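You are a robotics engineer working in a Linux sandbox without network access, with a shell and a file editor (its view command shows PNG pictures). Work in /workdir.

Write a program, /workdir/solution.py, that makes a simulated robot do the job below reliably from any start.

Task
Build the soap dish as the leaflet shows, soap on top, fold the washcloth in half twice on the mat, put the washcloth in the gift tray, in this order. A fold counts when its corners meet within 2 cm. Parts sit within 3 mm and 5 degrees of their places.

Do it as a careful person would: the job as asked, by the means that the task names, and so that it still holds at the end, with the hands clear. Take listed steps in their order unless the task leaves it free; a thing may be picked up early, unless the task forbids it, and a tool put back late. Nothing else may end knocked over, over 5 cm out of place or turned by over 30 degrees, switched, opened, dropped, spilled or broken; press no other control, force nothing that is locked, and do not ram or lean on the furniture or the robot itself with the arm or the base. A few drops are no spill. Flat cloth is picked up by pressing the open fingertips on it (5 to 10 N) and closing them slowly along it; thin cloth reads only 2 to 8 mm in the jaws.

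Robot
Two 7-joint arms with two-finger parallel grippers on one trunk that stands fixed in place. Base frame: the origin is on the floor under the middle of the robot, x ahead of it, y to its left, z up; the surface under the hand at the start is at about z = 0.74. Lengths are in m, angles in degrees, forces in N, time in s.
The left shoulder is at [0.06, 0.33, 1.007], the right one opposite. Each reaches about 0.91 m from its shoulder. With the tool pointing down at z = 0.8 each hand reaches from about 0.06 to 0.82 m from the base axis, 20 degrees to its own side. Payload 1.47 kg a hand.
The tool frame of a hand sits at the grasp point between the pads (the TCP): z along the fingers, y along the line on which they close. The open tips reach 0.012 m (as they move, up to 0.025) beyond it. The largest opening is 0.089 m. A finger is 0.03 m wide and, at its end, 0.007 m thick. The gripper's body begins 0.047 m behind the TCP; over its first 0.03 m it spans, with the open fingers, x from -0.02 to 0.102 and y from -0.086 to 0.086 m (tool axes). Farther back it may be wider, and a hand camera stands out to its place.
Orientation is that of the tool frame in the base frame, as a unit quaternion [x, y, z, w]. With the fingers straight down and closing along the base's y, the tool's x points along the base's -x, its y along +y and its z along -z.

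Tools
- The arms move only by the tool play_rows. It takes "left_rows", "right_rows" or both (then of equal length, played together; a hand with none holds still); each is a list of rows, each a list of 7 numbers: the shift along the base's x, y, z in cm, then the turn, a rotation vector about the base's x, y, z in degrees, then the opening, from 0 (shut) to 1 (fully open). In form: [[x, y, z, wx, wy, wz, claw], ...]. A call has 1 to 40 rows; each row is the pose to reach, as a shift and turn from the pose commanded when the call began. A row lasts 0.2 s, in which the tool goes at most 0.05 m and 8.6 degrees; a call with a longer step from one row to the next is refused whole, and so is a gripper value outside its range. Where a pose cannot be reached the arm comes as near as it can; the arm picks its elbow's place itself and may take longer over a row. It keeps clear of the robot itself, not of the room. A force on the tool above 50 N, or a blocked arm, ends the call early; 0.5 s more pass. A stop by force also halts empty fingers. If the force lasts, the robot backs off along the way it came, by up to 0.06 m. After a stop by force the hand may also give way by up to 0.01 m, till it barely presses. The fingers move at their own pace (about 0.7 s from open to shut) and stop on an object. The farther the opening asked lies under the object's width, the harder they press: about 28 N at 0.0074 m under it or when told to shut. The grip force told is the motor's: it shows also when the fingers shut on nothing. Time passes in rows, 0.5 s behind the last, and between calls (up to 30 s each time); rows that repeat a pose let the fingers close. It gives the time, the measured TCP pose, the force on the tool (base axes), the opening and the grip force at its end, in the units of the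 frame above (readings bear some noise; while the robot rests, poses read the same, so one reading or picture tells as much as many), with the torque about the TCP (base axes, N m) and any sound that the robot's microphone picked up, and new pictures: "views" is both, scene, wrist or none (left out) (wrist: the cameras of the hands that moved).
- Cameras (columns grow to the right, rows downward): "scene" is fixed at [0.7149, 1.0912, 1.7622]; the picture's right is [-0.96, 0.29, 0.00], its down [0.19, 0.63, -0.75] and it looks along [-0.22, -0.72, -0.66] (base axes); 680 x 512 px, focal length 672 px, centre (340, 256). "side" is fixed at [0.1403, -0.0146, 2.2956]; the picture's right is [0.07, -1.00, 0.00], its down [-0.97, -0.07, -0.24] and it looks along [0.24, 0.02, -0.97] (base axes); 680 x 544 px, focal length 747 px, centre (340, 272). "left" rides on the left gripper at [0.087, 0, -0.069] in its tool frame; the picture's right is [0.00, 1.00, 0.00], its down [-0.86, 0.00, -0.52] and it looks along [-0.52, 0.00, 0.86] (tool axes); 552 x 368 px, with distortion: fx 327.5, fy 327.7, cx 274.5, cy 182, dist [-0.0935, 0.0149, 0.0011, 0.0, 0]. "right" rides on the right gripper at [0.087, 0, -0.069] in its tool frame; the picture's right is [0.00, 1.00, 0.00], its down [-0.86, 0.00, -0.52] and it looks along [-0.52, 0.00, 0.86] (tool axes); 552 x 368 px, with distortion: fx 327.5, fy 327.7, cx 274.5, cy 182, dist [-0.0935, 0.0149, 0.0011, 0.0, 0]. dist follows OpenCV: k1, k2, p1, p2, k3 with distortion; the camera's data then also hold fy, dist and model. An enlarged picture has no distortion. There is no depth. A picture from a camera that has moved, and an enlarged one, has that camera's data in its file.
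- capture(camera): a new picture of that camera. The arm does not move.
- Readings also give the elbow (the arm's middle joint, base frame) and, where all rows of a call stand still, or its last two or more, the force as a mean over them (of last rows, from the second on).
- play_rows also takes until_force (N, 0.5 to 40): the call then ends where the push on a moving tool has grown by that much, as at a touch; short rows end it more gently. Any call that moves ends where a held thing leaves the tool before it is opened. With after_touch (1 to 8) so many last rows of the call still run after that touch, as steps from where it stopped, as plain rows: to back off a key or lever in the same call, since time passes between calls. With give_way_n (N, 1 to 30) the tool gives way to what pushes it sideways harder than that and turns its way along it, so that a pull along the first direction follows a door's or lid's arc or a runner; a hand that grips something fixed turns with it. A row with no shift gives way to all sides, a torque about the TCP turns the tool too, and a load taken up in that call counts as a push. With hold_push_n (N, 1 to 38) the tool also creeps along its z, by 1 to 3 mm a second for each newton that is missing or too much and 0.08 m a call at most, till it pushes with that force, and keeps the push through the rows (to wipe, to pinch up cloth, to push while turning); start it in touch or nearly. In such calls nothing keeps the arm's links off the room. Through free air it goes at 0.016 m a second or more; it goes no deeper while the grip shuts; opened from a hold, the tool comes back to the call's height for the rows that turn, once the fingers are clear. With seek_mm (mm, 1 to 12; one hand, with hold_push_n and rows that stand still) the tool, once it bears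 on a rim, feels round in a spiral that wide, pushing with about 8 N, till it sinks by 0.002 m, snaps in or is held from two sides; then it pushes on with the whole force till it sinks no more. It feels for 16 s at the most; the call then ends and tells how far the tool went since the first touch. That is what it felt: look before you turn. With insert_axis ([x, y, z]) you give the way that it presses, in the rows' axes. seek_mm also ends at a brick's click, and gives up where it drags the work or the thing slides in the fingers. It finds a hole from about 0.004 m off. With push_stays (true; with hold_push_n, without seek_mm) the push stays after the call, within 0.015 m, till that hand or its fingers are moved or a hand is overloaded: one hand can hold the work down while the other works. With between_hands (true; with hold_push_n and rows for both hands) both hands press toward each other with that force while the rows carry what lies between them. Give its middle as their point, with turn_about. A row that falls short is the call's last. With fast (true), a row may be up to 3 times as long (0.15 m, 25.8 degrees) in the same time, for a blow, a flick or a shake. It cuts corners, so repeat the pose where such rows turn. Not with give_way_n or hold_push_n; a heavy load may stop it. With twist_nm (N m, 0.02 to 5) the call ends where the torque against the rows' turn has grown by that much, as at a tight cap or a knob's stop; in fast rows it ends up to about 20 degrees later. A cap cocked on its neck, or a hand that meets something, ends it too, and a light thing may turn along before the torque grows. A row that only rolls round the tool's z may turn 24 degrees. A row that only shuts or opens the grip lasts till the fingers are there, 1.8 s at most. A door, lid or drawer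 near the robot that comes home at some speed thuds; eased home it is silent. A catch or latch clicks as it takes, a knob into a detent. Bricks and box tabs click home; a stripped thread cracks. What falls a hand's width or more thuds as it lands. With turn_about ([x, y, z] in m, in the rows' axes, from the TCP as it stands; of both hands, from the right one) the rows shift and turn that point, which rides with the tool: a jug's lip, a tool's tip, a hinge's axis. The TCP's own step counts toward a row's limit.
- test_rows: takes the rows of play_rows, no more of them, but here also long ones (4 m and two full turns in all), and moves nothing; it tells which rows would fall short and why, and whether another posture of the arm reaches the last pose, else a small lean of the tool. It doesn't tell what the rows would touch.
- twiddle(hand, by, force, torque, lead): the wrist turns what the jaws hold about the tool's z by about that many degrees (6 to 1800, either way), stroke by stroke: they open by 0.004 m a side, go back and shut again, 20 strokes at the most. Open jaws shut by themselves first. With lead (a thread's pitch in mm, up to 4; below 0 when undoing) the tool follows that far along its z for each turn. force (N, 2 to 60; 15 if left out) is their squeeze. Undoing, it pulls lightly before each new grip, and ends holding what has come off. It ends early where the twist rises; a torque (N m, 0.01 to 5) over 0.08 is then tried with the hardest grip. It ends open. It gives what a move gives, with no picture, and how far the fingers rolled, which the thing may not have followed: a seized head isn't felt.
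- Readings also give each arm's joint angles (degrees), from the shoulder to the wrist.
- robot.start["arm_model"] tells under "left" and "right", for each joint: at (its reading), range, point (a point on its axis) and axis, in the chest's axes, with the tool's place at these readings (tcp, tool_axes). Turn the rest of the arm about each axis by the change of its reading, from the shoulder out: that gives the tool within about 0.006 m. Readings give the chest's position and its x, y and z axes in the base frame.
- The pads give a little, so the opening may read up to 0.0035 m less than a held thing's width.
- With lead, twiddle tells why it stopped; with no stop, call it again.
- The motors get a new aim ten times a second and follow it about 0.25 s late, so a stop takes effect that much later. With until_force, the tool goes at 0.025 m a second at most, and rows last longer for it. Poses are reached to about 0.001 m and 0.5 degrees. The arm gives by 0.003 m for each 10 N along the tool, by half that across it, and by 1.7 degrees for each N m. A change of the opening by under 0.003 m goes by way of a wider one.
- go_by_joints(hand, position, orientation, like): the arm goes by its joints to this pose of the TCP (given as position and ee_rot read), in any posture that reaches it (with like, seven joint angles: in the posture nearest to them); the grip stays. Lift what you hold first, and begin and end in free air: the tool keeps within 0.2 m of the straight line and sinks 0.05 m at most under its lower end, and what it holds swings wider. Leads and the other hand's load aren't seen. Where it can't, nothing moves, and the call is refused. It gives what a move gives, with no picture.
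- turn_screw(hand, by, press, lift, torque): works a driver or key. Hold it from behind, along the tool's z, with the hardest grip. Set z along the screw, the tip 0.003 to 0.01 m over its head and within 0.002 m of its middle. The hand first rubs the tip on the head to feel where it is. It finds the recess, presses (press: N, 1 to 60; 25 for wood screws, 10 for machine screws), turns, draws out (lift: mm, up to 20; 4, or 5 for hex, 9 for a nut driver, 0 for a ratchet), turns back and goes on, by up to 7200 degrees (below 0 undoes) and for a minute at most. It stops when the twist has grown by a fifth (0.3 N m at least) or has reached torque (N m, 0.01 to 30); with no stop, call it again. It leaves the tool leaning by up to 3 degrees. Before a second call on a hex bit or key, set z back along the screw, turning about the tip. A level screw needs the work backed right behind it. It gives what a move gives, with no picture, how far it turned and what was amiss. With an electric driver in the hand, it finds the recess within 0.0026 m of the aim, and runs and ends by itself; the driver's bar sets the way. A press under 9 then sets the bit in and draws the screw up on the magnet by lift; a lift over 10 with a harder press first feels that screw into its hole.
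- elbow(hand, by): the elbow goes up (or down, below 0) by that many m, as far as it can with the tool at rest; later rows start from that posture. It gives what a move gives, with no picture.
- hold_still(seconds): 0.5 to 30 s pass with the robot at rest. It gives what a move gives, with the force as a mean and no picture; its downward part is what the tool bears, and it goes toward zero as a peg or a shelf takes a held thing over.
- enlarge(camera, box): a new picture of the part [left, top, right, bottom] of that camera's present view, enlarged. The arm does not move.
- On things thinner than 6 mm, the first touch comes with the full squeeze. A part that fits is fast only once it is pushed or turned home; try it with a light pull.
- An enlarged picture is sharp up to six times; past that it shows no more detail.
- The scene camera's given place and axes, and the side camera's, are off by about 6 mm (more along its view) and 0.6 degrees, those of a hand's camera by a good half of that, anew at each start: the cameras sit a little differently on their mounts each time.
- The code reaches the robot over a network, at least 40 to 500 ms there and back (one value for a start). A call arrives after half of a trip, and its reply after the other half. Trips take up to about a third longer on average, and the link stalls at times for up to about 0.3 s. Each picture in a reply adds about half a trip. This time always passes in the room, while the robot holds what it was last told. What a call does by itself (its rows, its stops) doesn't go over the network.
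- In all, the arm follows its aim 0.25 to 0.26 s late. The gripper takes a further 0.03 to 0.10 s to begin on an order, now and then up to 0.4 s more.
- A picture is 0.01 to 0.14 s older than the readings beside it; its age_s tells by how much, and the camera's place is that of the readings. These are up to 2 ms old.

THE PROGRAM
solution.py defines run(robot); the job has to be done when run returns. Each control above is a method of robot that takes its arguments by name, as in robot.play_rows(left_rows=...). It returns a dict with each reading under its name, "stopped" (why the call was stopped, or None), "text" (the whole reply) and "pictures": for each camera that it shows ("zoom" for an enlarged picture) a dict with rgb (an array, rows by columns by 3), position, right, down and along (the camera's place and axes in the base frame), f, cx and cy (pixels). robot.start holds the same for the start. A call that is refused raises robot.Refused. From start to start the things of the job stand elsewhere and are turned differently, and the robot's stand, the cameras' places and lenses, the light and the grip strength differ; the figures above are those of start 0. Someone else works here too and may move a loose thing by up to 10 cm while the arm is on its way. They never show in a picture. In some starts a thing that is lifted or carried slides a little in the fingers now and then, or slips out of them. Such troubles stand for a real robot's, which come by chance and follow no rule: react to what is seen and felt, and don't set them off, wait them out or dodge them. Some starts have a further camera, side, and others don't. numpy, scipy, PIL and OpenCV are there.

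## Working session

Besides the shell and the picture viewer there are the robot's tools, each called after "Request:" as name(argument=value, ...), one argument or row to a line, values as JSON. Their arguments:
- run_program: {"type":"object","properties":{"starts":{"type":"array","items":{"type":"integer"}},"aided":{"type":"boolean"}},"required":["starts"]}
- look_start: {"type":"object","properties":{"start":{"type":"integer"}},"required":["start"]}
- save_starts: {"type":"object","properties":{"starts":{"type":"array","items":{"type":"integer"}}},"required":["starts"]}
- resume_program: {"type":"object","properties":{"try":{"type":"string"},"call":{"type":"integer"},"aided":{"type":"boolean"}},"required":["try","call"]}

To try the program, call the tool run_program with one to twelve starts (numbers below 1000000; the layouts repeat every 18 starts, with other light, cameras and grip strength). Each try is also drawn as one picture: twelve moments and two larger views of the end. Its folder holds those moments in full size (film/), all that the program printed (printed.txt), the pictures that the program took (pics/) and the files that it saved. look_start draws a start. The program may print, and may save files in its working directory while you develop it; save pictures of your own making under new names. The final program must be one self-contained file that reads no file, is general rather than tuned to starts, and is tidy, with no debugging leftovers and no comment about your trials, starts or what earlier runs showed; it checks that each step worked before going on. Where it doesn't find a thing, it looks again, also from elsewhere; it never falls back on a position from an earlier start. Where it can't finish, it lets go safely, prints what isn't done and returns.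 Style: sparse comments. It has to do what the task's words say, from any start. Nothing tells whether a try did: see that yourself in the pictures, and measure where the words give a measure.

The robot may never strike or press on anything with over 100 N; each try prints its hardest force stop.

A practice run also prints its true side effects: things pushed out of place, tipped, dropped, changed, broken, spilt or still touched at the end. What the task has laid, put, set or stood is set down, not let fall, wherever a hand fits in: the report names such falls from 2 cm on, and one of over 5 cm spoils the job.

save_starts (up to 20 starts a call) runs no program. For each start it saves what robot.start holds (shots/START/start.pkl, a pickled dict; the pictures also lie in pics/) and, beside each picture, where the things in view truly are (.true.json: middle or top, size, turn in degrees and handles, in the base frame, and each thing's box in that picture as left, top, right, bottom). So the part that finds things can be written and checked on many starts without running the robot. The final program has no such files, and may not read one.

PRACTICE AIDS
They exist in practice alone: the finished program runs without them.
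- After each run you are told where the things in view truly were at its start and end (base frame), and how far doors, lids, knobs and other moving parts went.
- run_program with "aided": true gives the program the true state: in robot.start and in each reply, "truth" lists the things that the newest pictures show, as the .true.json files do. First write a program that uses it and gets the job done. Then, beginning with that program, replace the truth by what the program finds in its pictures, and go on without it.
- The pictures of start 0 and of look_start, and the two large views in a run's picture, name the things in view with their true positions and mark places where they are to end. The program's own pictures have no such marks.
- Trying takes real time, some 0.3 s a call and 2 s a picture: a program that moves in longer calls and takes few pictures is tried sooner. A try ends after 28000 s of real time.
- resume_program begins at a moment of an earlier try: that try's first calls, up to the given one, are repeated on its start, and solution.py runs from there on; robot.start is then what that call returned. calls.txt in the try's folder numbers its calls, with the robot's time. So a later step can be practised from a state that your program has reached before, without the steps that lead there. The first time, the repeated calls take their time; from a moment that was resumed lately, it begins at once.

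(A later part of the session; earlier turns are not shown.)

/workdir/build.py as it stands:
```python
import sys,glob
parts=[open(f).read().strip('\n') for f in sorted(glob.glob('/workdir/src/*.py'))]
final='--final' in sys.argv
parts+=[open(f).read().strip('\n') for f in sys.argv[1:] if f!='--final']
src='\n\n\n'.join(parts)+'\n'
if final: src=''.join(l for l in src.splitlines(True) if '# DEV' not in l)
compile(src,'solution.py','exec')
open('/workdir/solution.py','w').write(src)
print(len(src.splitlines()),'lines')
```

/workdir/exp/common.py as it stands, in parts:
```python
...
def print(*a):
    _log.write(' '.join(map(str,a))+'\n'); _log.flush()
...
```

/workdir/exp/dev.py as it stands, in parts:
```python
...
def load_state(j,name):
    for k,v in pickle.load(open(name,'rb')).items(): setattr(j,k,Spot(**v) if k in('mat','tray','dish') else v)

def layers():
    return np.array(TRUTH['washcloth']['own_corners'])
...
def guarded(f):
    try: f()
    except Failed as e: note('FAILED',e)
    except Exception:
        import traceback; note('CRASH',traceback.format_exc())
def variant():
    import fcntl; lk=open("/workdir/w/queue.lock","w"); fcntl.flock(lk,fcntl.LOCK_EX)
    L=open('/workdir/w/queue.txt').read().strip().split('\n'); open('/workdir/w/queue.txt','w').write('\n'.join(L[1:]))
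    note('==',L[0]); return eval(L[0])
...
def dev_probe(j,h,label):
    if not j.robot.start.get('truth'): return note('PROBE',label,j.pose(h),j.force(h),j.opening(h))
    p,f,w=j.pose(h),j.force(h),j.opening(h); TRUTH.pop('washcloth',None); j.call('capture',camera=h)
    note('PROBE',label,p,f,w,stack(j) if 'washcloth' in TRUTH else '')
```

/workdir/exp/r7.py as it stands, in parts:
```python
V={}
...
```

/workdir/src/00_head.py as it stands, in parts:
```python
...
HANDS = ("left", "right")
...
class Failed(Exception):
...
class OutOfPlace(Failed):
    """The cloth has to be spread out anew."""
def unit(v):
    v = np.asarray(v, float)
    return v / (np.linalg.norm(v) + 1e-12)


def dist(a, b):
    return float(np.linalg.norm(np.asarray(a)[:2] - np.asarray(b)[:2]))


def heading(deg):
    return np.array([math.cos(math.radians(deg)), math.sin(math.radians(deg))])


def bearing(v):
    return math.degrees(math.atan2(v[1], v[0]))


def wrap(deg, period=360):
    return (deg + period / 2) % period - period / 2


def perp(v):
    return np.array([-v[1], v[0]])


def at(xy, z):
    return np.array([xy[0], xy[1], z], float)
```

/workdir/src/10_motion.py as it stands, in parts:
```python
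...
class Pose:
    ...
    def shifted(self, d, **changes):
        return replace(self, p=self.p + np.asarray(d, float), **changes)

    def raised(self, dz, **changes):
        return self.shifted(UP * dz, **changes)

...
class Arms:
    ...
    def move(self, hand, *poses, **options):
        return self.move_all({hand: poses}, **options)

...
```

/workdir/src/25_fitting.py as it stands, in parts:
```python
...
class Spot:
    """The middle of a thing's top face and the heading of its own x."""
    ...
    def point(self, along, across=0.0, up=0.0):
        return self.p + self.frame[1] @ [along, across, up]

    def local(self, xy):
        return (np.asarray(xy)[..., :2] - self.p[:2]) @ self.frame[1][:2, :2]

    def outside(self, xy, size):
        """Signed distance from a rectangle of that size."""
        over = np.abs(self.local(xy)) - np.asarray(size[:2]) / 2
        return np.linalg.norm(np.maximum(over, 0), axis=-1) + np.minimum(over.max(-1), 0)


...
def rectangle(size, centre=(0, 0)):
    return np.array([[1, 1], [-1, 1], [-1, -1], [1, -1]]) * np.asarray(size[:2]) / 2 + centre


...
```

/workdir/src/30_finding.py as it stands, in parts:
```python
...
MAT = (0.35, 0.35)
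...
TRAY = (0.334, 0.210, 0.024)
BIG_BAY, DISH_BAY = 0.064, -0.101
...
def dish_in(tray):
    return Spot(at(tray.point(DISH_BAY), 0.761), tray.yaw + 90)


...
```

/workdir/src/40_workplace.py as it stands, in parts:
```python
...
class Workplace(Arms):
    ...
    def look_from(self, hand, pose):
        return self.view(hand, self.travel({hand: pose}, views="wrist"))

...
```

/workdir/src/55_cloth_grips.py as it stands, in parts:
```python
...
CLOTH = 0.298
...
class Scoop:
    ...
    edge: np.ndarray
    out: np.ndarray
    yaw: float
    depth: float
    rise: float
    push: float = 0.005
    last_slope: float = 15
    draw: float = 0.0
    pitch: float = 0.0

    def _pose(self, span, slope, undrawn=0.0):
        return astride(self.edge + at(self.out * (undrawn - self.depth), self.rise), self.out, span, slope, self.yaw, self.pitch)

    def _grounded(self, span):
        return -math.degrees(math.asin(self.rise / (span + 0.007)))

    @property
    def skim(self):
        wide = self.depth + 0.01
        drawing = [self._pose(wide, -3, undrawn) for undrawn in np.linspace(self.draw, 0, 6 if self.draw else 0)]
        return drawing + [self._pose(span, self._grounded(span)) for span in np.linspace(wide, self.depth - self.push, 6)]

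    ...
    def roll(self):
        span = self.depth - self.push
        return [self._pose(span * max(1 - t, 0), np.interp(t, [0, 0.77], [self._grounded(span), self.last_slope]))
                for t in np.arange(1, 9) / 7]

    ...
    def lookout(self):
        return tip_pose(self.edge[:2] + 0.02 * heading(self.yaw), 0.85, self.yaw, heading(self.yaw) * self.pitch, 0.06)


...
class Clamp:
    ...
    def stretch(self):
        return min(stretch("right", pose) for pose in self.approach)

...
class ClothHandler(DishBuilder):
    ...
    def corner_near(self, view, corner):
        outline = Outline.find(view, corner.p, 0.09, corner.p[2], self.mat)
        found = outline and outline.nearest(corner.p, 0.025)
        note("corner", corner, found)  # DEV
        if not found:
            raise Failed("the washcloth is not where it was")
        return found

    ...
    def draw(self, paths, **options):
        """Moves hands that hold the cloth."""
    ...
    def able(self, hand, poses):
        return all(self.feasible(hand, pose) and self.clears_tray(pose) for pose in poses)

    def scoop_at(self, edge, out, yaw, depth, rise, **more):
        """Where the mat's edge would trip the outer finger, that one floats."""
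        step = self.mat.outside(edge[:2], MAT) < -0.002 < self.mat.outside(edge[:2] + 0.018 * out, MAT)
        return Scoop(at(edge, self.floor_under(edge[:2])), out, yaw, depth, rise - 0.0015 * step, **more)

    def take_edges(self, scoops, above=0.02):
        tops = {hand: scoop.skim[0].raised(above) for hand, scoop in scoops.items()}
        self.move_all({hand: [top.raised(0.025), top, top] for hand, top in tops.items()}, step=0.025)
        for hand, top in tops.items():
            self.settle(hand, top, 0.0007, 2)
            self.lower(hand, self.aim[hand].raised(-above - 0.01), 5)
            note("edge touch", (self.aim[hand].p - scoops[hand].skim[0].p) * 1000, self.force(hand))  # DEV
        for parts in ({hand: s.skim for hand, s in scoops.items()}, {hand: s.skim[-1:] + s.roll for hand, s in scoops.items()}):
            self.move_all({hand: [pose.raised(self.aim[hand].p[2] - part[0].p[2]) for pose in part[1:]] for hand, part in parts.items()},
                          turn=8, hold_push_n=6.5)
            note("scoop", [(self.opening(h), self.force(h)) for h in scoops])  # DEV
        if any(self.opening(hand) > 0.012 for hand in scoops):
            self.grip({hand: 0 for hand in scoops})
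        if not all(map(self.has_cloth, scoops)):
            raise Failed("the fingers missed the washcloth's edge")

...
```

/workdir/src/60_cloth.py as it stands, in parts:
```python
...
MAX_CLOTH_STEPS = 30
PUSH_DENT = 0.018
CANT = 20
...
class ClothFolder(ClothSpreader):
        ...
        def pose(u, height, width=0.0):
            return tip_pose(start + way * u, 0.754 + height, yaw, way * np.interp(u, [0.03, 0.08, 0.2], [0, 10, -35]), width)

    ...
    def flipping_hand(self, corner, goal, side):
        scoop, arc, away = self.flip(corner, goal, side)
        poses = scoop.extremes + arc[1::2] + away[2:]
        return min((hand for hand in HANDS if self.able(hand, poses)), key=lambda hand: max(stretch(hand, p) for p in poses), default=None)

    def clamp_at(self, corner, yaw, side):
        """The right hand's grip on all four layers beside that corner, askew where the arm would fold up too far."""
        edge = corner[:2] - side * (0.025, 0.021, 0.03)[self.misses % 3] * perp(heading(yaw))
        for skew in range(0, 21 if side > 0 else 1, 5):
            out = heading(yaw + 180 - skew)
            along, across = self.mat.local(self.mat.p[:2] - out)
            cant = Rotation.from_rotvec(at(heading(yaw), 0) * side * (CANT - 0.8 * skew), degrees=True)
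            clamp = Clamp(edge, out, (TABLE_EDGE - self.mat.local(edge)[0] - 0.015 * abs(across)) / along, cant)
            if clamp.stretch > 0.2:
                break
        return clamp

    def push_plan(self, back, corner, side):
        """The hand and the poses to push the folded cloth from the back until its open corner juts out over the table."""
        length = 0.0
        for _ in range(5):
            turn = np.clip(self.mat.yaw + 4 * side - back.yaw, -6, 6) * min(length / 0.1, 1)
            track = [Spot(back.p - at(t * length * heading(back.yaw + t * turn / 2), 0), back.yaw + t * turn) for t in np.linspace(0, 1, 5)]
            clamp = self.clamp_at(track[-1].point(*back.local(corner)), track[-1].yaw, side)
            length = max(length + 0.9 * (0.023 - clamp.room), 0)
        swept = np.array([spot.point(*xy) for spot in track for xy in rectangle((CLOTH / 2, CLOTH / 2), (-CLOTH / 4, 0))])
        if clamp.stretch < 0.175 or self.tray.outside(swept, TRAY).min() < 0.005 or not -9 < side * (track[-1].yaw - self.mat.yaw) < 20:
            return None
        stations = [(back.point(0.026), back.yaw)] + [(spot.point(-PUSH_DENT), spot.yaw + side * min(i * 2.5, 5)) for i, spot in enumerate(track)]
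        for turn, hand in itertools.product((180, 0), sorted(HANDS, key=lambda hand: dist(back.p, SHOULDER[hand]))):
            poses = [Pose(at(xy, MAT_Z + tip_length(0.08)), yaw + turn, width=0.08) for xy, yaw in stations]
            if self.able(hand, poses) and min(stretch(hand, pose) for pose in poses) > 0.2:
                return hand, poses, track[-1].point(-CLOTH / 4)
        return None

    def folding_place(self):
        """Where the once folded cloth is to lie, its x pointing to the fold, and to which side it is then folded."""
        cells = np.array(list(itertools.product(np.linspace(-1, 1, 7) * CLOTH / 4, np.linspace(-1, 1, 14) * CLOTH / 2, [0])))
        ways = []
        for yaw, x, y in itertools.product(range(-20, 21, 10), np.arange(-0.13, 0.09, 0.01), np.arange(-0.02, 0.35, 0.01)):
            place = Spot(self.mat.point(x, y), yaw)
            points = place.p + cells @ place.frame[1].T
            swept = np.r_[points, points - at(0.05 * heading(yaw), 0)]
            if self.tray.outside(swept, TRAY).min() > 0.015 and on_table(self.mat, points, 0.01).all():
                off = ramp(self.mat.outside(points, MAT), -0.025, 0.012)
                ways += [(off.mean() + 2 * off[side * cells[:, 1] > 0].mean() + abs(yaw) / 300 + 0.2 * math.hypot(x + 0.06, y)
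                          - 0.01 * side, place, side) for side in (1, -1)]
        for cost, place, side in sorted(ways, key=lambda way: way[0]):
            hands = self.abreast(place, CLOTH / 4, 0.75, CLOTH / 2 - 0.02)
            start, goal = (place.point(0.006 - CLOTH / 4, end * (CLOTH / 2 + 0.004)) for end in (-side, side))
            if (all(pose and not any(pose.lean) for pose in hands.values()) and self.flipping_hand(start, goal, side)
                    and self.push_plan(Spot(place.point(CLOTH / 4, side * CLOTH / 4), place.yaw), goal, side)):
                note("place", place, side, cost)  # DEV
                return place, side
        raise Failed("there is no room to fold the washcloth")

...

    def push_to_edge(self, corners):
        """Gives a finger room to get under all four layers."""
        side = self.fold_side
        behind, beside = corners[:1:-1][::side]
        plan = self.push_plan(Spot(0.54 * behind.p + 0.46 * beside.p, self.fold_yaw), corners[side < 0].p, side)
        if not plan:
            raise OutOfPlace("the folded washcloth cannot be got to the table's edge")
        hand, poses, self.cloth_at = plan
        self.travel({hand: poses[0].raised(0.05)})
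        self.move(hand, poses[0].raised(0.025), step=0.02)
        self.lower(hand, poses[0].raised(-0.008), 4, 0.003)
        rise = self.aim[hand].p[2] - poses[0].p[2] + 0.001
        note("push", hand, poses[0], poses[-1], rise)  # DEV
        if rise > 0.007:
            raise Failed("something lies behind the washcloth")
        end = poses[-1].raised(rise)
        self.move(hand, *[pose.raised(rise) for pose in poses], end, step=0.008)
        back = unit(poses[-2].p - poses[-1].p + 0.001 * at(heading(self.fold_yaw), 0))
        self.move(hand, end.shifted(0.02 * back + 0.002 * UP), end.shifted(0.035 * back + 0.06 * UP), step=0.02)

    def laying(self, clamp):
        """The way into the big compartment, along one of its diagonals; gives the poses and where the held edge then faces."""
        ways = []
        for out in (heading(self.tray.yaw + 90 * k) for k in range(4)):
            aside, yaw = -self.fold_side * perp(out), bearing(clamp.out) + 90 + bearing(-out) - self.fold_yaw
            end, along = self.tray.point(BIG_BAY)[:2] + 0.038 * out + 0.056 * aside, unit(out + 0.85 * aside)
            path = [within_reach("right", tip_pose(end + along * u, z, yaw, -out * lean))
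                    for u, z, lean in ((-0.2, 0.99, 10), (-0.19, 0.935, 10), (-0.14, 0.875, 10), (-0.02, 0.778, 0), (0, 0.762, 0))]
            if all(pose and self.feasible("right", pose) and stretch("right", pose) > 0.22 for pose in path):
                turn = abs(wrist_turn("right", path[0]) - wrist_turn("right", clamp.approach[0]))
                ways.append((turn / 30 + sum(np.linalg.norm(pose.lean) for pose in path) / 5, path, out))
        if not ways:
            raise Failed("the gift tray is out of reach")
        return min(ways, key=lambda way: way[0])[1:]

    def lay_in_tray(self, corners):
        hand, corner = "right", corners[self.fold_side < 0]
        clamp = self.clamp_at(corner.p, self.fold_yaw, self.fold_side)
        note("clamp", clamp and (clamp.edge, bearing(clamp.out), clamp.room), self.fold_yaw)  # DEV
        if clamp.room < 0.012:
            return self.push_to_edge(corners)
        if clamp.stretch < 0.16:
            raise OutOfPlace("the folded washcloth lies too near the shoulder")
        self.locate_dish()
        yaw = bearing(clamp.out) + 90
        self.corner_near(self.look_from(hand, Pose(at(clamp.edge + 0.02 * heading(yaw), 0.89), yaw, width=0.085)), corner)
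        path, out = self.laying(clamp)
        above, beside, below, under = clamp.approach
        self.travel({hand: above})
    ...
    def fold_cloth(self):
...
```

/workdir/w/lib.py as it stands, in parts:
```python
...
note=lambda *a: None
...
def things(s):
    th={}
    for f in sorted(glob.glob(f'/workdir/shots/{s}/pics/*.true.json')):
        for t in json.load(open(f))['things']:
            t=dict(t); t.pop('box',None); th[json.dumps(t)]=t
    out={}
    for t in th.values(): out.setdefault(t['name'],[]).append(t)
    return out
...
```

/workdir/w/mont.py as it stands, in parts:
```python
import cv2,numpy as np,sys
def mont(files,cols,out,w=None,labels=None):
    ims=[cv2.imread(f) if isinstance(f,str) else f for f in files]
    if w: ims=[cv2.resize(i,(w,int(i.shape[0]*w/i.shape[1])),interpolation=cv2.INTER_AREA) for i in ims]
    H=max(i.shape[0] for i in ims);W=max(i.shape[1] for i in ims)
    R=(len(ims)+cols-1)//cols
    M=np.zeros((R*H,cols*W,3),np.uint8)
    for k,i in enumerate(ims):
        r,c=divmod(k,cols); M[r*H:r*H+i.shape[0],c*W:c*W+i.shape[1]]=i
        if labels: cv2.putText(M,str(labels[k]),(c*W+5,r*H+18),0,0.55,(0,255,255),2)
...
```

```bash
cd /workdir && for s in 21 22 25 27 29 31 32 35; do echo "== $s"; sed -n '/DISH DONE/,$p' runs/071_start$s/log.txt | grep -E "STATE [12]|PROBE|scoop \[\[0.00[3-7]|place " | sed 's/order \[[^]]*\] //; s/P<[^>]*>//' | cut -c1-150 | grep -E "STATE|PROBE"; done | head -120; cat w/lib.py w/pick.py
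```

```text
== 21
#297 t673 STATE 1 True top-bottom (-1,1) (1,1)
#308 t699 PROBE arc  [0.5 1.4 0.4] 0.0028 along [0, 2, -6, -17] across [0, 1, 0, 2] z [5, 11, 26, 28] xy 19
#310 t701 PROBE down  [-1.6 2.3 3.3] 0.0028 along [0, 1, -6, -17] across [0, 1, 0, 2] z [4, 10, 23, 24] xy 18
#312 t703 PROBE dragged  [-0.3 2.8 4.4] 0.0028 along [0, 3, 1, -10] across [0, 0, 0, 1] z [4, 10, 23, 23] xy 13
#316 t714 STATE 2 True along [0, 4, 6, -9] across [0, 1, -1, 0] z [5, 10, 17, 26] xy 15 xyz 23
#325 t740 STATE 2 True along [0, 7, 9, -7] across [0, -8, -12, -17] z [-13, -4, 3, 13] xy 18 xyz 32
#333 t762 PROBE shut  [0.4 0.8 -0.3] 0.0098 along [0, 4, 1, -16] across [0, -2, -8, -15] z [35, 45, 56, 56] xy 24
#338 t781 STATE 2 True along [0, 10, 8, -6] across [0, -1, -7, -8] z [7, 12, 18, 27] xy 18 xyz 23
== 22
#318 t628 STATE 1 True top-bottom (-3,1) (-2,0)
#327 t647 PROBE arc  [0.4 -1.3 1.4] 0.0035 along [0, 1, -5, -13] across [0, -2, -3, 0] z [5, 10, 26, 26] xy 14
#329 t649 PROBE down  [0 -0.6 2.6] 0.0035 along [0, 1, -4, -13] across [0, -2, -2, 0] z [5, 10, 24, 24] xy 14
#331 t651 PROBE dragged  [-0.1 -3.4 4.1] 0.0035 along [0, 7, 3, -6] across [0, -3, -3, 0] z [4, 9, 24, 24] xy 13
#333 t656 STATE 2 True along [0, 7, 7, -7] across [0, -3, -6, -1] z [5, 8, 21, 27] xy 15 xyz 24
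#340 t671 STATE 2 True along [0, 9, 9, -5] across [0, -7, -14, -9] z [3, 3, 17, 24] xy 16 xyz 25
#347 t684 STATE 2 False along [0, 8, 4, -11] across [0, -4, -22, -24] z [-20, -23, -19, -14] xy 28 xyz 29
#424 t873 STATE 1 True top-bottom (0,-6) (-2,-5)
#437 t896 STATE 1 True top-bottom (-1,1) (-2,-5)
#447 t915 PROBE arc  [0.5 -2.1 1.2] 0.0043 along [0, -5, -13, -21] across [0, -2, 1, 2] z [5, 12, 27, 21] xy 21
#449 t916 PROBE down  [-1.1 -0.8 2.5] 0.0049 along [0, -5, -11, -19] across [0, -2, 2, 2] z [5, 12, 24, 18] xy 19
#451 t919 PROBE dragged  [-1.5 -4 4.9] 0.0049 along [0, 0, -4, -14] across [0, -2, 1, 2] z [4, 11, 23, 18] xy 15
#453 t923 STATE 2 True along [0, 0, 0, -11] across [0, -2, 0, 4] z [5, 11, 20, 27] xy 12 xyz 25
#460 t939 STATE 2 True along [0, 0, 1, -11] across [0, -8, -10, -9] z [-9, -2, 9, 18] xy 14 xyz 31
#471 t962 PROBE shut  [1.9 -0.7 0] 0.0105 along [0, -1, 0, -12] across [0, -7, -5, -4] z [32, 41, 46, 47] xy 13
#476 t979 STATE 2 True along [0, 4, 6, -6] across [0, -7, -8, -9] z [9, 14, 22, 30] xy 12 xyz 24
== 25
#268 t591 STATE 1 True top-bottom (-2,1) (-4,-0)
#283 t624 STATE 1 True top-bottom (-3,-1) (-4,-0)
#293 t647 PROBE arc  [0.4 0.6 1.1] 0.0036 along [0, 0, -10, -19] across [0, -4, -2, 1] z [5, 11, 27, 21] xy 20
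#295 t649 PROBE down  [-1 0.2 3.3] 0.0036 along [0, -1, -10, -20] across [0, -3, -2, 2] z [5, 11, 23, 18] xy 20
#297 t651 PROBE dragged  [1.3 3.2 3.7] 0.0036 along [0, 1, -2, -11] across [0, -4, -1, 2] z [5, 11, 22, 17] xy 14
#300 t659 STATE 2 True along [0, 2, 1, -12] across [0, -4, -3, 1] z [5, 11, 17, 22] xy 15 xyz 21
#309 t686 STATE 2 False along [0, 11, 9, -7] across [0, -11, -19, -23] z [3, 5, 11, 17] xy 24 xyz 28
#367 t839 STATE 1 True top-bottom (-3,-1) (-1,-1)
#381 t871 STATE 1 True top-bottom (-4,-1) (-1,-1)
#396 t902 STATE 1 True top-bottom (-1,0) (-1,-1)
#411 t933 STATE 1 True top-bottom (-4,3) (-1,-1)
#423 t960 PROBE arc  [-0.3 0.1 0.9] 0.0036 along [0, -1, -7, -17] across [0, -1, 2, 7] z [5, 13, 29, 22] xy 18
#425 t962 PROBE down  [0.6 0.4 3.4] 0.0036 along [0, 0, -7, -17] across [0, -1, 3, 8] z [5, 12, 27, 19] xy 19
#427 t964 PROBE dragged  [0.7 2.4 3.9] 0.0036 along [0, 6, 1, -9] across [0, -1, 3, 8] z [5, 11, 26, 18] xy 18
#430 t972 STATE 2 True along [0, 6, 6, -8] across [0, -1, 1, 6] z [5, 11, 17, 24] xy 16 xyz 21
#576 t1318 STATE 1 True top-bottom (-5,-1) (-1,1)
#594 t1353 STATE 1 True top-bottom (-4,2) (-2,0)
#605 t1378 PROBE arc  [-0.1 -0.6 -0.1] 0.0028 along [0, 1, -8, -20] across [0, -2, 2, 8] z [5, 12, 27, 19] xy 23
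#607 t1379 PROBE down  [-0.5 -0.1 2.3] 0.0028 along [0, 1, -9, -20] across [0, -1, 3, 8] z [5, 12, 24, 16] xy 22
#609 t1382 PROBE dragged  [-0.9 3 3.7] 0.0028 along [0, 8, 0, -12] across [0, -3, 1, 7] z [4, 12, 23, 15] xy 22
== 27
#204 t391 STATE 1 True top-bottom (-3,-3) (-2,-1)
#214 t411 PROBE arc  [0.2 0.6 1.2] 0.0056 along [0, 1, -4, -10] across [0, -3, -2, -1] z [5, 13, 30, 31] xy 11
#216 t413 PROBE down  [-1.6 0.6 2.7] 0.0056 along [0, 1, -1, -8] across [0, -3, -1, 0] z [5, 11, 25, 27] xy 9
#218 t415 PROBE dragged  [-0.2 1.9 3.6] 0.0056 along [0, 1, 7, 0] across [0, -3, -1, 0] z [5, 10, 24, 25] xy 7
#225 t427 STATE 2 True along [0, 1, 11, 1] across [0, -2, -4, -2] z [5, 11, 16, 25] xy 12 xyz 20
#234 t448 STATE 2 True along [0, 3, 12, 1] across [0, -11, -12, -13] z [3, 8, 14, 21] xy 17 xyz 22
#240 t461 STATE 2 True along [0, 3, 11, 0] across [0, -12, -18, -19] z [-20, -18, -12, -3] xy 21 xyz 26
#249 t479 PROBE shut  [1 0.4 0.1] 0.0112 along [0, -3, 6, -8] across [0, -13, -21, -23] z [23, 29, 51, 57] xy 25
#254 t497 STATE 2 True along [0, 9, 17, 6] across [0, -3, -2, -2] z [7, 11, 19, 27] xy 17 xyz 21
== 29
#249 t545 STATE 1 True top-bottom (-3,3) (0,2)
#260 t569 PROBE arc  [-0.4 1.6 0.6] 0.0049 along [0, 6, 2, -6] across [0, 0, 0, 4] z [5, 18, 30, 32] xy 13
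#262 t571 PROBE down  [-0.2 0.9 3.9] 0.0049 along [0, 7, 3, -5] across [0, -1, 0, 5] z [5, 12, 28, 30] xy 13
#264 t573 PROBE dragged  [-0.4 3 3.1] 0.0049 along [0, 14, 10, 3] across [0, -1, 0, 5] z [5, 9, 27, 29] xy 14
#266 t578 STATE 2 True along [0, 15, 18, 11] across [0, -1, -2, 0] z [5, 12, 18, 28] xy 18 xyz 26
#331 t740 STATE 1 True top-bottom (-1,-3) (-5,-5)
#341 t764 PROBE arc  [0.5 -0.1 0.7] 0.0027 along [0, -5, -11, -23] across [0, -5, -5, -6] z [5, 6, 26, 28] xy 24
#343 t766 PROBE down  [-0.6 -0.6 2.7] 0.0027 along [0, -5, -10, -22] across [0, -5, -5, -5] z [5, 6, 21, 24] xy 23
#345 t768 PROBE dragged  [0.5 2.4 2.8] 0.0027 along [0, -5, -6, -18] across [0, -5, -5, -5] z [5, 6, 19, 24] xy 19
#348 t774 STATE 2 True along [0, 4, -2, -18] across [0, -3, -8, -4] z [5, 9, 17, 28] xy 22 xyz 30
#356 t792 STATE 2 True along [0, 3, -2, -19] across [0, -9, -17, -17] z [-8, -3, 5, 18] xy 26 xyz 36
#364 t811 PROBE shut  [-0.1 1.1 1.1] 0.0097 along [0, 4, -6, -22] across [0, -4, -3, -8] z [27, 39, 54, 53] xy 26
#369 t828 STATE 2 True along [0, 4, 2, -15] across [0, -17, -20, -22] z [7, 7, 18, 29] xy 26 xyz 34
== 31
#204 t484 STATE 1 True top-bottom (-1,-6) (-4,-7)
#214 t508 PROBE arc  [0.8 1.1 -0.4] 0.0039 along [0, -7, -12, -231] across [0, -4, -3, -38] z [5, 10, 29, 7] xy 234
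#216 t511 PROBE down  [-0.3 -0.7 2.2] 0.0039 along [0, -7, -9, -227] across [0, -4, -1, -41] z [5, 10, 18, 7] xy 231
#218 t514 PROBE dragged  [-0.5 -3.8 3.7] 0.0044 along [0, 0, -2, -219] across [0, -3, 0, -44] z [5, 11, 17, 7] xy 223
#222 t525 STATE 2 False along [0, 0, 0, -219] across [0, -2, -1, -44] z [5, 10, 17, 7] xy 223 xyz 223
#325 t790 STATE 1 True top-bottom (-1,-6) (-4,-5)
#336 t816 PROBE arc  [-0.4 -0.4 0.7] 0.0029 along [0, -5, -11, -23] across [0, -4, 0, 2] z [5, 12, 31, 29] xy 23
#338 t818 PROBE down  [-0.1 0.3 2] 0.0029 along [0, -5, -9, -22] across [0, -4, 1, 3] z [5, 11, 24, 23] xy 22
#340 t821 PROBE dragged  [-0.7 -3.3 3.2] 0.0029 along [0, -2, -2, -15] across [0, -4, 2, 4] z [5, 12, 23, 24] xy 16
#345 t834 STATE 2 True along [0, -1, 1, -15] across [0, -4, 0, 1] z [5, 11, 18, 25] xy 16 xyz 25
#356 t864 STATE 2 False along [0, 5, 7, -12] across [0, -8, -13, -17] z [4, 9, 15, 24] xy 20 xyz 28
== 32
#184 t407 STATE 1 True top-bottom (-2,1) (-1,3)
#193 t429 PROBE arc  [-0.1 -2.2 1.1] 0.0047 along [0, 3, 0, -11] across [0, -1, 3, 5] z [5, 11, 31, 33] xy 15
#195 t430 PROBE down  [-0.9 -2 3.5] 0.0047 along [0, 3, 2, -8] across [0, -1, 4, 5] z [5, 10, 27, 30] xy 13
#197 t433 PROBE dragged  [-0.8 -3 3.8] 0.0047 along [0, 8, 9, -1] across [0, 1, 4, 5] z [5, 10, 26, 29] xy 10
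#199 t437 STATE 2 True along [0, 8, 16, 5] across [0, -1, 0, 2] z [5, 9, 13, 24] xy 16 xyz 20
#206 t454 STATE 2 False along [0, 11, 0, -9] across [0, -5, -49, -53] z [5, 19, 6, 3] xy 54 xyz 55
#311 t722 STATE 1 True top-bottom (-2,1) (-1,4)
#321 t745 PROBE arc  [0.1 -1.1 0.8] 0.0047 along [0, 4, -2, -11] across [0, -1, -2, -1] z [5, 11, 30, 31] xy 15
#323 t746 PROBE down  [-0.2 0.5 2.3] 0.0047 along [0, 4, -1, -10] across [0, -1, -2, -1] z [5, 11, 25, 27] xy 14
#325 t749 PROBE dragged  [-0.9 -3.3 3.8] 0.0047 along [0, 8, 6, -4] across [0, -1, -2, -1] z [4, 9, 24, 26] xy 12
#328 t755 STATE 2 True along [0, 10, 9, 0] across [0, -2, -4, -2] z [5, 10, 15, 25] xy 10 xyz 20
#338 t776 STATE 2 True along [0, 7, 7, -4] across [0, -14, -18, -19] z [3, 3, 8, 20] xy 19 xyz 26
#499 t1191 STATE 1 True top-bottom (-2,-3) (-2,-0)
#510 t1215 PROBE arc  [-0.8 -0.5 0.8] 0.0043 along [0, 0, -8, -19] across [0, -2, -2, 1] z [5, 10, 32, 33] xy 19
#512 t1217 PROBE down  [0.6 0.3 2.7] 0.0043 along [0, 0, -4, -17] across [0, -2, 1, 4] z [5, 10, 24, 29] xy 17
#514 t1219 PROBE dragged  [-0.8 -3.2 4.2] 0.0045 along [0, 3, 1, -13] across [0, -1, 1, 4] z [4, 10, 22, 29] xy 16
#517 t1226 STATE 2 True along [0, 3, 4, -9] across [0, -2, -1, 1] z [5, 10, 16, 29] xy 13 xyz 26
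#525 t1244 STATE 2 False along [0, 10, 12, -3] across [0, -11, -15, -26] z [5, 7, 12, 24] xy 26 xyz 32
== 35
#255 t505 STATE 1 True top-bottom (-2,4) (-2,4)
#265 t526 PROBE arc  [-0.5 0.4 -0.5] 0.0033 along [0, 4, -4, -14] across [0, -2, -1, -2] z [5, 11, 27, 27] xy 18
#267 t528 PROBE down  [1.6 0.7 1.4] 0.0033 along [0, 4, -5, -13] across [0, -2, -2, -2] z [4, 11, 24, 27] xy 17
#269 t530 PROBE dragged  [1.1 3.1 4.6] 0.0033 along [0, 7, 4, -4] across [0, -3, -3, -3] z [4, 11, 23, 25] xy 12
#272 t536 STATE 2 True along [0, 8, 7, -6] across [0, -3, -5, -4] z [5, 10, 16, 27] xy 14 xyz 23
#283 t561 STATE 2 True along [0, 8, 7, -6] across [0, -8, -10, -11] z [-2, 5, 11, 22] xy 14 xyz 27
#291 t580 STATE 2 True along [0, 10, 9, -4] across [0, -9, -11, -13] z [-8, 0, 6, 19] xy 15 xyz 30
#300 t601 PROBE shut  [0.2 0.1 1.7] 0.0101 along [0, 6, 3, -12] across [0, -5, -9, -16] z [28, 40, 49, 51] xy 21
#305 t618 STATE 2 True along [0, 13, 10, 0] across [0, -2, -10, -11] z [9, 13, 18, 30] xy 16 xyz 24
import glob,json,pickle,sys,os
for f in sorted(glob.glob('/workdir/src/*.py')): exec(compile(open(f).read(),f,'exec'))
note=lambda *a: None
sys.path.insert(0,'/workdir/w')
from mont import mont
def load(png):
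    d=json.load(open(png[:-4]+'.json')); d['rgb']=cv2.imread(png)[...,::-1].copy(); return d
def things(s):
    th={}
    for f in sorted(glob.glob(f'/workdir/shots/{s}/pics/*.true.json')):
        for t in json.load(open(f))['things']:
            t=dict(t); t.pop('box',None); th[json.dumps(t)]=t
    out={}
    for t in th.values(): out.setdefault(t['name'],[]).append(t)
    return out
def start(s): return pickle.load(open(f'/workdir/shots/{s}/start.pkl','rb'))
def bgr(a): return np.ascontiguousarray(a[...,::-1])
def rtruth(run):
    th={}
    for f in sorted(glob.glob(run+'/r*.pkl')):
        for t in pickle.load(open(f,'rb'))['truth']:
            t=dict(t); t.pop('box',None); th[json.dumps(t)]=t
    out={}
    for t in th.values(): out.setdefault(t['name'],[]).append(t)
    return out
def views(run,hand,mount=np.zeros(6),width=MAX_OPEN):
    P=[load(f) for f in sorted(glob.glob(f'{run}/pics/*_{hand}.png'))]; c=cast_of(P[1]['rgb'])
    return [View(p,mount,c,width) for p in P]
def draw(v,shape,frame,box=None,scale=3,col=(0,255,0),im=None):
    if im is None: im=cv2.resize(bgr(v.rgb),None,fx=scale,fy=scale,interpolation=cv2.INTER_CUBIC)
    px=(v.project(frame[0]+shape[:,:3]@frame[1].T)+.5)*scale-.5
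    for p in px: cv2.circle(im,(int(p[0]*16),int(p[1]*16)),10,col,-1,cv2.LINE_AA,4)
    if box: 
        lo=np.maximum(px.min(0)-box,0).astype(int); hi=(px.max(0)+box).astype(int); return im[lo[1]:hi[1],lo[0]:hi[0]]
    return im
def sheet(ims,cols,w,out='/workdir/w/a.png',h=None):
    h=h or int(max(i.shape[0]*w/i.shape[1] for i in ims)); cells=[]
    for i in ims:
        k=min(w/i.shape[1],h/i.shape[0]); j=cv2.resize(i,None,fx=k,fy=k,interpolation=cv2.INTER_AREA)[:h,:w]; c=np.zeros((h,w,3),np.uint8); c[:j.shape[0],:j.shape[1]]=j; cells.append(c)
    cells+=[cells[0]*0]*(-len(cells)%cols)
    cv2.imwrite(out,np.vstack([np.hstack(cells[i:i+cols]) for i in range(0,len(cells),cols)]))
def shots(run):
    """call number -> (reply, {hand: View})"""
    idx=sorted({os.path.basename(f).split('_')[0] for f in glob.glob(run+'/pics/*.png')},key=int)[1:]
    R=sorted(glob.glob(run+'/r[0-9][0-9][0-9]*.pkl'),key=lambda f:int(os.path.basename(f)[1:-4]))
    idx=idx[len(idx)-len(R):] if len(idx)>len(R) else idx
    return {int(os.path.basename(f)[1:-4]):(f,i) for f,i in zip(R,idx)}
def shot(run,n,hand=None):
    f,i=shots(run)[n]; r=pickle.load(open(f,'rb'))
    hand=hand or [h for h in HANDS if os.path.exists(f'{run}/pics/{i}_{h}.png')][0]
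    p=load(f'{run}/pics/{i}_{hand}.png'); v=View(p,r['mount'][hand],r['cast'].get(hand,cast_of(p['rgb'])),r[hand+'_grip_width']); v.reply=r; v.hand=hand
    v.pose=Pose.of(r[hand+'_position'],Rotation.from_quat(r[hand+'_ee_rot']))
    return v
def label(im,t):
    im=im.copy(); cv2.putText(im,str(t),(4,18),0,.6,(0,255,255),2); return im
exec(open('/workdir/w/lib.py').read())
# pick.py cols width run:n,n run:n ...
ims=[]
for a in sys.argv[3:]:
    r,ns=a.split(':'); run=glob.glob(f'/workdir/runs/{r}')[0]; S=shots(run)
    for n in map(int,ns.split(',')):
        for f in sorted(glob.glob(f'{run}/pics/{S[n][1]}_*.png')): ims.append(label(cv2.imread(f),f"{r[-7:]} {n}"))
sheet(ims,int(sys.argv[1]),int(sys.argv[2]))
```

```bash
cd /workdir && cp src/60_cloth.py w/60_push.py && cat w/ed.py && python3 - <<'E'
exec(open('/workdir/w/ed.py').read())
p='src/60_cloth.py'; s=open(p).read()
a=s.index('    def push_plan'); b=s.index('    def folding_place')
s=s[:a]+'''    def pull_plan(self, corners, yaw, side):
        """The hand, its hold on the second fold and the shift that makes the open corner jut out over the table's edge."""
        (corner, near), far = corners[:2][::side], corners[:1:-1][::side][1]
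        out, edge, middle = -side * perp(heading(yaw)), near[:2] + 0.03 * unit(far - near)[:2], np.mean(corners, 0)
        # A pull in line with the cloth's middle does not turn it.
        lead, shift = at(unit(edge - 0.02 * out - middle[:2]), 0), np.zeros(3)
        for _ in range(4):
            clamp = self.clamp_at(corner + shift, yaw, side)
            shift = shift + lead * (clamp.room - OVERHANG) / (lead[:2] @ heading(self.mat.yaw))
        rim = np.array([p + (q - p) * t for p, q in zip(corners, np.roll(corners, 1, 0)) for t in (0, 0.3, 0.7)])
        swept = np.concatenate([rim + shift * t for t in np.linspace(0, 1, 6)])
        ways = []
        for hand, turn in itertools.product(HANDS, (90, -90)):
            scoop = self.scoop_at(edge, out, bearing(out) + turn, 0.03, 0.0135, push=0.008, last_slope=-10, **HITCH)
            poses = scoop.extremes + [scoop.roll[-1].shifted(shift)]
            if self.able(hand, poses) and min(stretch(hand, pose) for pose in poses) > 0.2:
                ways.append((max(abs(stretch(hand, pose) - 0.4) for pose in poses), hand, scoop, shift, clamp, self.tray.outside(swept, TRAY).min()))
        return min(ways, key=lambda way: way[0])[1:] if ways else None

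'''+s[b:]
a=s.index('    def push_to_edge'); b=s.index('    def laying')
s=s[:a]+'''    def pull_to_edge(self, corners):
        """Gives a finger room to get under all four layers."""
        plan = self.pull_plan([corner.p for corner in corners], self.fold_yaw, self.fold_side)
        if not plan or plan[3].stretch < 0.16 or plan[4] < -0.005 or not -12 < self.fold_side * (self.fold_yaw - self.mat.yaw) < 25:
            raise OutOfPlace("the folded washcloth cannot be got to the table's edge")
        hand, scoop, shift = plan[:3]
        note("pull", hand, scoop.edge, shift, scoop.yaw)  # DEV
        self.corner_near(self.look_from(hand, scoop.lookout.raised(0.02)), corners[self.fold_side > 0])
        self.take_edges({hand: scoop}, 0.025)
        dev_probe(self, hand, "hitched")  # DEV
        start = self.pose(hand).raised(0.006)
        self.cloth_at = self.cloth_at[:2] + shift[:2]
        self.draw({hand: [start, start.shifted(shift), start.shifted(shift)]}, step=0.012)
        dev_probe(self, hand, "pulled")  # DEV
        self.move(hand, *[self.aim[hand].shifted(at(scoop.out * u, up), width=width) for u, up, width
                          in ((0.004, 0, 0.02), (0.012, 0.004, 0.035), (0.025, 0.02, 0.04), (0.03, 0.07, 0.04))], step=0.012)

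'''+s[b:]
s=s.replace('self.push_to_edge(corners)','self.pull_to_edge(corners)').replace('PUSH_DENT = 0.018','OVERHANG = 0.017\nHITCH = dict(slant=0.5)')
s=s.replace('(CANT - 0.8 * skew)','CANT')
s=s.replace('''        for yaw, x, y in itertools.product(range(-20, 21, 10), np.arange(-0.13, 0.09, 0.01), np.arange(-0.02, 0.35, 0.01)):
            place = Spot(self.mat.point(x, y), yaw)
''','''        for turn, x, y in itertools.product(range(-10, 11, 5), np.arange(-0.13, 0.09, 0.01), np.arange(-0.02, 0.35, 0.01)):
            place = Spot(self.mat.point(x, y), self.mat.yaw + turn)
''').replace('''abs(yaw) / 300 + 0.2 * math.hypot(x + 0.06, y)
                          - 0.01 * side, place, side) for side in (1, -1)]''','''abs(side * turn - 5) / 300 + 0.3 * math.hypot(x + 0.08, y)
                          + 0.02 * side, place, side) for side in (1, -1) if side * turn >= 0]''').replace('0.05 * heading(yaw), 0)]','0.05 * heading(place.yaw), 0)]')
s=s.replace('''            if (all(pose and not any(pose.lean) for pose in hands.values()) and self.flipping_hand(start, goal, side)
                    and self.push_plan(Spot(place.point(CLOTH / 4, side * CLOTH / 4), place.yaw), goal, side)):
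''','''            if not all(pose and not any(pose.lean) for pose in hands.values()) or not self.flipping_hand(start, goal, side):
                continue
            quarter = [place.point(*xy) for xy in np.roll(rectangle((CLOTH / 2, CLOTH / 2), (0, side * CLOTH / 4)), -1, 0)]
            plan = self.pull_plan(quarter, place.yaw, side)
            if plan and plan[3].stretch > 0.185 and plan[4] > 0.012:
''')
open(p,'w').write(s)
p='src/55_cloth_grips.py'; s=open(p).read()
s=s.replace('''    pitch: float = 0.0

''','''    pitch: float = 0.0
    slant: float = 0.0

''')
s=s.replace('''        tops = {hand: scoop.skim[0].raised(above) for hand, scoop in scoops.items()}
''','''        tops = {hand: scoop.skim[0].shifted(at(scoop.slant * scoop.out, 1) * above) for hand, scoop in scoops.items()}
''').replace("self.aim[hand].raised(-above - 0.01), 5)","self.aim[hand].shifted(at(scoops[hand].slant * scoops[hand].out, 1) * (-above - 0.01)), 5)")
open(p,'w').write(s)
E
grep -n "def rectangle" -A6 src/*.py; grep -n "def on_table" -A8 src/*.py
cat > w/t24.py <<'E'
"""offline check of folding_place / laying for all layouts"""
exec(open('/workdir/w/lib.py').read())
import time
class R: pass
def job(s):
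    r=R(); r.start=start(s); j=ClothFolder(r); T=things(s)
    m=T['mat'][0]; j.mat=Spot(np.array(m['top']),wrap(m['yaw'],90))
    i=T['gift tray inside'][0]; y=wrap(i['yaw']+90)
    j.tray=Spot(at(np.array(i['top'][:2])-BIG_BAY*heading(y),.764),y); j.dish=dish_in(j.tray)
    if 'soap dish' in T: assert dist(j.dish.p,T['soap dish'][0]['centre'])<.02
    return j,T
if __name__=='__main__':
  for s in map(int,sys.argv[1:] or range(18)):
    j,T=job(s); t0=time.time()
    print(s,'mat',np.round(j.mat.p[:2],2),round(j.mat.yaw),'tray',np.round(j.tray.p[:2]-j.mat.p[:2],2),round(j.tray.yaw),end=' ')
    try: place,side=j.folding_place()
    except Failed as e: print(e); continue
    j.fold_side=side
    st,goal=(place.point(0.006 - CLOTH / 4, end * (CLOTH / 2 + 0.004)) for end in (-side, side))
    q=np.array([place.point(a*CLOTH/4,b*CLOTH/2*side) for a in (-1,1) for b in (0,1)]); q2=np.array([place.point(a*CLOTH/4,-CLOTH/2*side) for a in (-1,1)])
    quarter = [place.point(*xy) for xy in np.roll(rectangle((CLOTH / 2, CLOTH / 2), (0, side * CLOTH / 4)), -1, 0)]
    hand,scoop,shift,cl,gap=j.pull_plan(quarter,place.yaw,side); j.fold_yaw=place.yaw
    path,out=j.laying(cl)
    print('place',np.round(j.mat.local(place.p),2),round(place.yaw-j.mat.yaw),side,'off',np.round(j.mat.outside(np.r_[q,q2],MAT)*1000).astype(int),j.flipping_hand(st,goal,side),'pull',hand,round(wrap(scoop.yaw)),np.round(shift[:2],2),'clamp',np.round(cl.edge,2),round(bearing(cl.out)),round(cl.stretch,2),'lay',round(bearing(out)),round(time.time()-t0,1))
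E
python3 w/t24.py
```

```text
def sub(p,*pairs):
    p='/workdir/src/'+p if '/' not in p else p
    s=open(p).read()
    for a,b in pairs:
        assert s.count(a)==1,(p,a,s.count(a)); s=s.replace(a,b)
    open(p,'w').write(s)
def cut(p,a,b,new):
    p='/workdir/src/'+p if '/' not in p else p
    s=open(p).read(); i=s.index(a); j=s.index(b,i) if b else len(s); open(p,'w').write(s[:i]+new+s[j:])
src/25_fitting.py:36:def rectangle(size, centre=(0, 0)):
src/25_fitting.py-37-    return np.array([[1, 1], [-1, 1], [-1, -1], [1, -1]]) * np.asarray(size[:2]) / 2 + centre
src/25_fitting.py-38-
src/25_fitting.py-39-
src/25_fitting.py-40-def in_sight(view, shape, spot, boxes):
src/25_fitting.py-41-    """The shape's points that none of the boxes, each a spot and a size, hides."""
src/25_fitting.py-42-    points = spot.p + shape[:, :3] @ spot.frame[1].T
src/30_finding.py:69:def on_table(mat, xy, margin=0.0):
src/30_finding.py-70-    """The working area: the table round the mat, short of the leaflet behind it."""
src/30_finding.py-71-    x, y = np.moveaxis(np.asarray(xy)[..., :2] - mat.p[:2], -1, 0)
src/30_finding.py-72-    back = np.where(np.abs(y) < 0.33, 0.19, 0.33)
src/30_finding.py-73-    return (x > -0.21 + margin) & (x < back - margin) & (y < 0.61 - margin) & (y > -0.54 + margin)
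src/30_finding.py-74-
src/30_finding.py-75-
src/30_finding.py-76-def find_tray(views, mat):
src/30_finding.py-77-    """Its x points from the dish's compartment to the big one."""
0 mat [ 0.56 -0.04] 0 tray [-0.01 -0.37] -15 place [-0.07  0.  ] 0 -1 off [ -30  -26 -171  -26  -26  -26] right pull right -180 [-0.09  0.11] clamp [ 0.32 -0.05] 180 0.29 lay 165 0.7
1 mat [ 0.61 -0.04] 0 tray [ 0.01 -0.27] 42 place [-0.07  0.04] 0 -1 off [ -30  -30 -135  -66   14   14] right pull left -180 [-0.09  0.11] clamp [ 0.37 -0.01] 180 0.34 lay -138 0.6
2 mat [ 0.56 -0.04] 0 tray [-0.03 -0.34] -176 place [-0.07  0.  ] 0 -1 off [ -30  -26 -171  -26  -26  -26] right pull right -180 [-0.09  0.11] clamp [ 0.32 -0.05] 180 0.29 lay 94 0.7
3 mat [ 0.66 -0.09] 0 tray [-0.04 -0.38] -107 place [-0.06  0.01] -5 -1 off [ -41  -28 -161  -30  -10  -23] right pull right 175 [-0.09  0.14] clamp [ 0.42 -0.06] 175 0.33 lay 163 0.7
4 mat [0.56 0.01] 0 tray [ 0.   -0.36] 136 place [-0.07  0.  ] 0 -1 off [ -30  -26 -171  -26  -26  -26] right pull right -180 [-0.09  0.11] clamp [0.32 0.  ] 180 0.34 lay 136 0.7
5 mat [ 0.71 -0.04] 0 tray [-0.02 -0.35] 117 place [-0.12  0.01] 0 -1 off [  20   20 -130  -36   20  -16] right pull left -180 [-0.04  0.05] clamp [ 0.47 -0.1 ] 180 0.31 lay -153 5.8
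6 mat [ 0.61 -0.09] 0 tray [-0.   -0.24] -18 place [-0.1   0.08] -10 -1 off [  -2   24 -108  -95   65   39] right pull left -10 [-0.05  0.08] clamp [ 0.37 -0.04] 170 0.35 lay 72 6.0
7 mat [ 0.56 -0.14] 0 tray [-0.02 -0.24] 176 place [0.01 0.07] -5 -1 off [-99 -98 -91 -90  50  37] right pull right 175 [-0.16  0.24] clamp [0.32 0.05] 175 0.41 lay 86 3.1
8 mat [ 0.51 -0.04] 0 tray [-0.   -0.37] -57 place [-0.05  0.01] -10 -1 off [ -52  -26 -152  -25   -5  -31] right pull right 170 [-0.1   0.17] clamp [0.27 0.03] 170 0.4 lay 123 1.2
9 mat [0.56 0.06] 0 tray [ 0.   -0.34] -58 place [-0.06  0.02] -10 -1 off [ -42  -16 -162  -35    5  -21] left pull left 170 [-0.09  0.15] clamp [0.32 0.12] 170 0.49 lay 122 1.1
10 mat [0.51 0.01] 0 tray [-0.01 -0.36] 8 place [-0.07  0.  ] 0 -1 off [ -30  -26 -171  -26  -26  -26] right pull right -180 [-0.09  0.11] clamp [0.27 0.  ] 180 0.33 lay 98 0.8
11 mat [ 0.66 -0.14] 0 tray [-0.05 -0.39] 93 place [-0.07  0.  ] 0 -1 off [ -30  -26 -171  -26  -26  -26] right pull right -180 [-0.09  0.11] clamp [ 0.42 -0.15] 180 0.24 lay -177 0.9
12 mat [ 0.61 -0.19] 0 tray [-0.02 -0.1 ] -122 place [-0.09  0.26] -10 -1 off [ 98  14  72 -75 245 219] left pull left 170 [-0.06  0.1 ] clamp [0.37 0.06] 170 0.44 lay 148 1.0
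13 mat [ 0.51 -0.09] 0 tray [-0.01 -0.39] 74 place [-0.07  0.  ] 0 -1 off [ -30  -26 -171  -26  -26  -26] right pull right -180 [-0.09  0.11] clamp [ 0.27 -0.1 ] 180 0.23 lay 164 0.8
14 mat [ 0.51 -0.29] 0 tray [-0.09 -0.36] -87 place [-0.05  0.05] -10 -1 off [ -52  -26 -138  -65   35    9] right pull right 170 [-0.1   0.17] clamp [ 0.27 -0.18] 170 0.19 lay 93 4.2
15 mat [0.61 0.01] 0 tray [-0.01 -0.35] 14 place [-0.07  0.  ] 0 1 off [ -30  -26 -171  -26  -26  -26] left pull right 0 [-0.09 -0.11] clamp [0.37 0.02] 180 0.24 lay 104 1.2
16 mat [ 0.51 -0.09] 0 tray [-0.   -0.24] -82 place [-0.05  0.11] -10 -1 off [ -52  -26  -78 -125   95   69] right pull right 170 [-0.1   0.17] clamp [0.27 0.08] 170 0.45 lay 98 0.9
17 mat [0.56 0.01] 0 tray [ 0.03 -0.28] -13 place [-0.05  0.06] -10 -1 off [ -52  -26 -128  -75   45   19] left pull left 170 [-0.1   0.17] clamp [0.32 0.13] 170 0.5 lay 77 3.1
```

```bash
cd /workdir && cat > exp/r1.py <<'E'
def run(robot):
    j=ClothFolder(robot); JOB[0]=j; V=variant(); load_state(j,'/workdir/runs/'+V['st']+'.pkl'); note('DISH DONE')
    globals().update(V.get('g',{}))
    for t in robot.start.get('truth',[]): TRUTH[t['name']]=t
    if j.folds==2 and not hasattr(j,'order'): j.order=np.argsort(layers()[:,2])
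    def stop(o): raise Failed('reopen')
    if not V.get('reopen'): j.open_further=stop
    globals().update(MAX_CLOTH_STEPS=V.get('steps',3))
    guarded(lambda: (j.fold_cloth(),note('ALL DONE')))
E
python3 build.py exp/dev.py exp/r1.py && python3 w/undef.py; cat > w/queue.txt <<'E'
dict(st='051_start8/state189',g=dict(HITCH=dict(slant=.5)))
dict(st='051_start8/state189',g=dict(HITCH=dict(draw=.007)))
E
```

```text
2189 lines
undefined {}
self attrs set()
unused ['save_state'] ['T0']
```

Request:
resume_program(
  try="051_start8",
  call=189,
  aided=true,
)

```text
start 8: the program ran to its end; ended at 461 s after 28 calls; force stops 0; side effects: none; picture: runs/077_start8/film.png
truly, at the start (base frame, m): slat middle [0.38, 0.064, 0.75], turned 48.0 degrees; slat middle [0.432, 0.218, 0.748], turned -141.0 degrees; slat middle [0.419, -0.098, 0.75], turned 96.0 degrees; slat middle [0.402, 0.439, 0.748], turned 94.0 degrees; slat middle [0.592, 0.0, 0.75], turned -85.0 degrees; slat middle [0.395, 0.137, 0.75], turned 78.0 degrees; orange soap middle [0.542, -0.467, 0.757], turned 25.0 degrees; washcloth middle [0.58, 0.342, 0.76], its own corners [[0.583, 0.341, 0.743], [0.632, 0.234, 0.743], [0.465, 0.377, 0.743], [0.625, 0.48, 0.744]], 34% lying open; mat top [0.512, -0.04, 0.742], turned 90.0 degrees; gift tray inside top [0.542, -0.467, 0.744], turned -147.0 degrees; soap dish middle [0.452, -0.328, 0.752], turned 33.0 degrees; gift tray middle [0.507, -0.413, 0.752], turned 33.0 degrees
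truly, at the end (base frame, m): slat middle [0.437, -0.338, 0.761], turned 34.0 degrees; slat middle [0.481, -0.309, 0.761], turned -146.0 degrees; slat middle [0.394, -0.366, 0.761], turned 34.0 degrees; slat middle [0.502, -0.295, 0.761], turned 34.0 degrees; slat middle [0.416, -0.352, 0.761], turned -146.0 degrees; slat middle [0.459, -0.323, 0.761], turned 34.0 degrees; orange soap middle [0.449, -0.33, 0.783], turned 34.0 degrees; washcloth middle [0.544, -0.46, 0.756], its own corners [[0.584, -0.362, 0.755], [0.586, -0.367, 0.761], [0.576, -0.372, 0.77], [0.572, -0.368, 0.747]], 27% lying open; mat top [0.512, -0.04, 0.742], turned 90.0 degrees; gift tray inside top [0.542, -0.467, 0.744], turned -147.0 degrees; gift tray middle [0.507, -0.413, 0.752], turned 33.0 degrees; soap dish middle [0.448, -0.331, 0.752], turned 34.0 degrees
```

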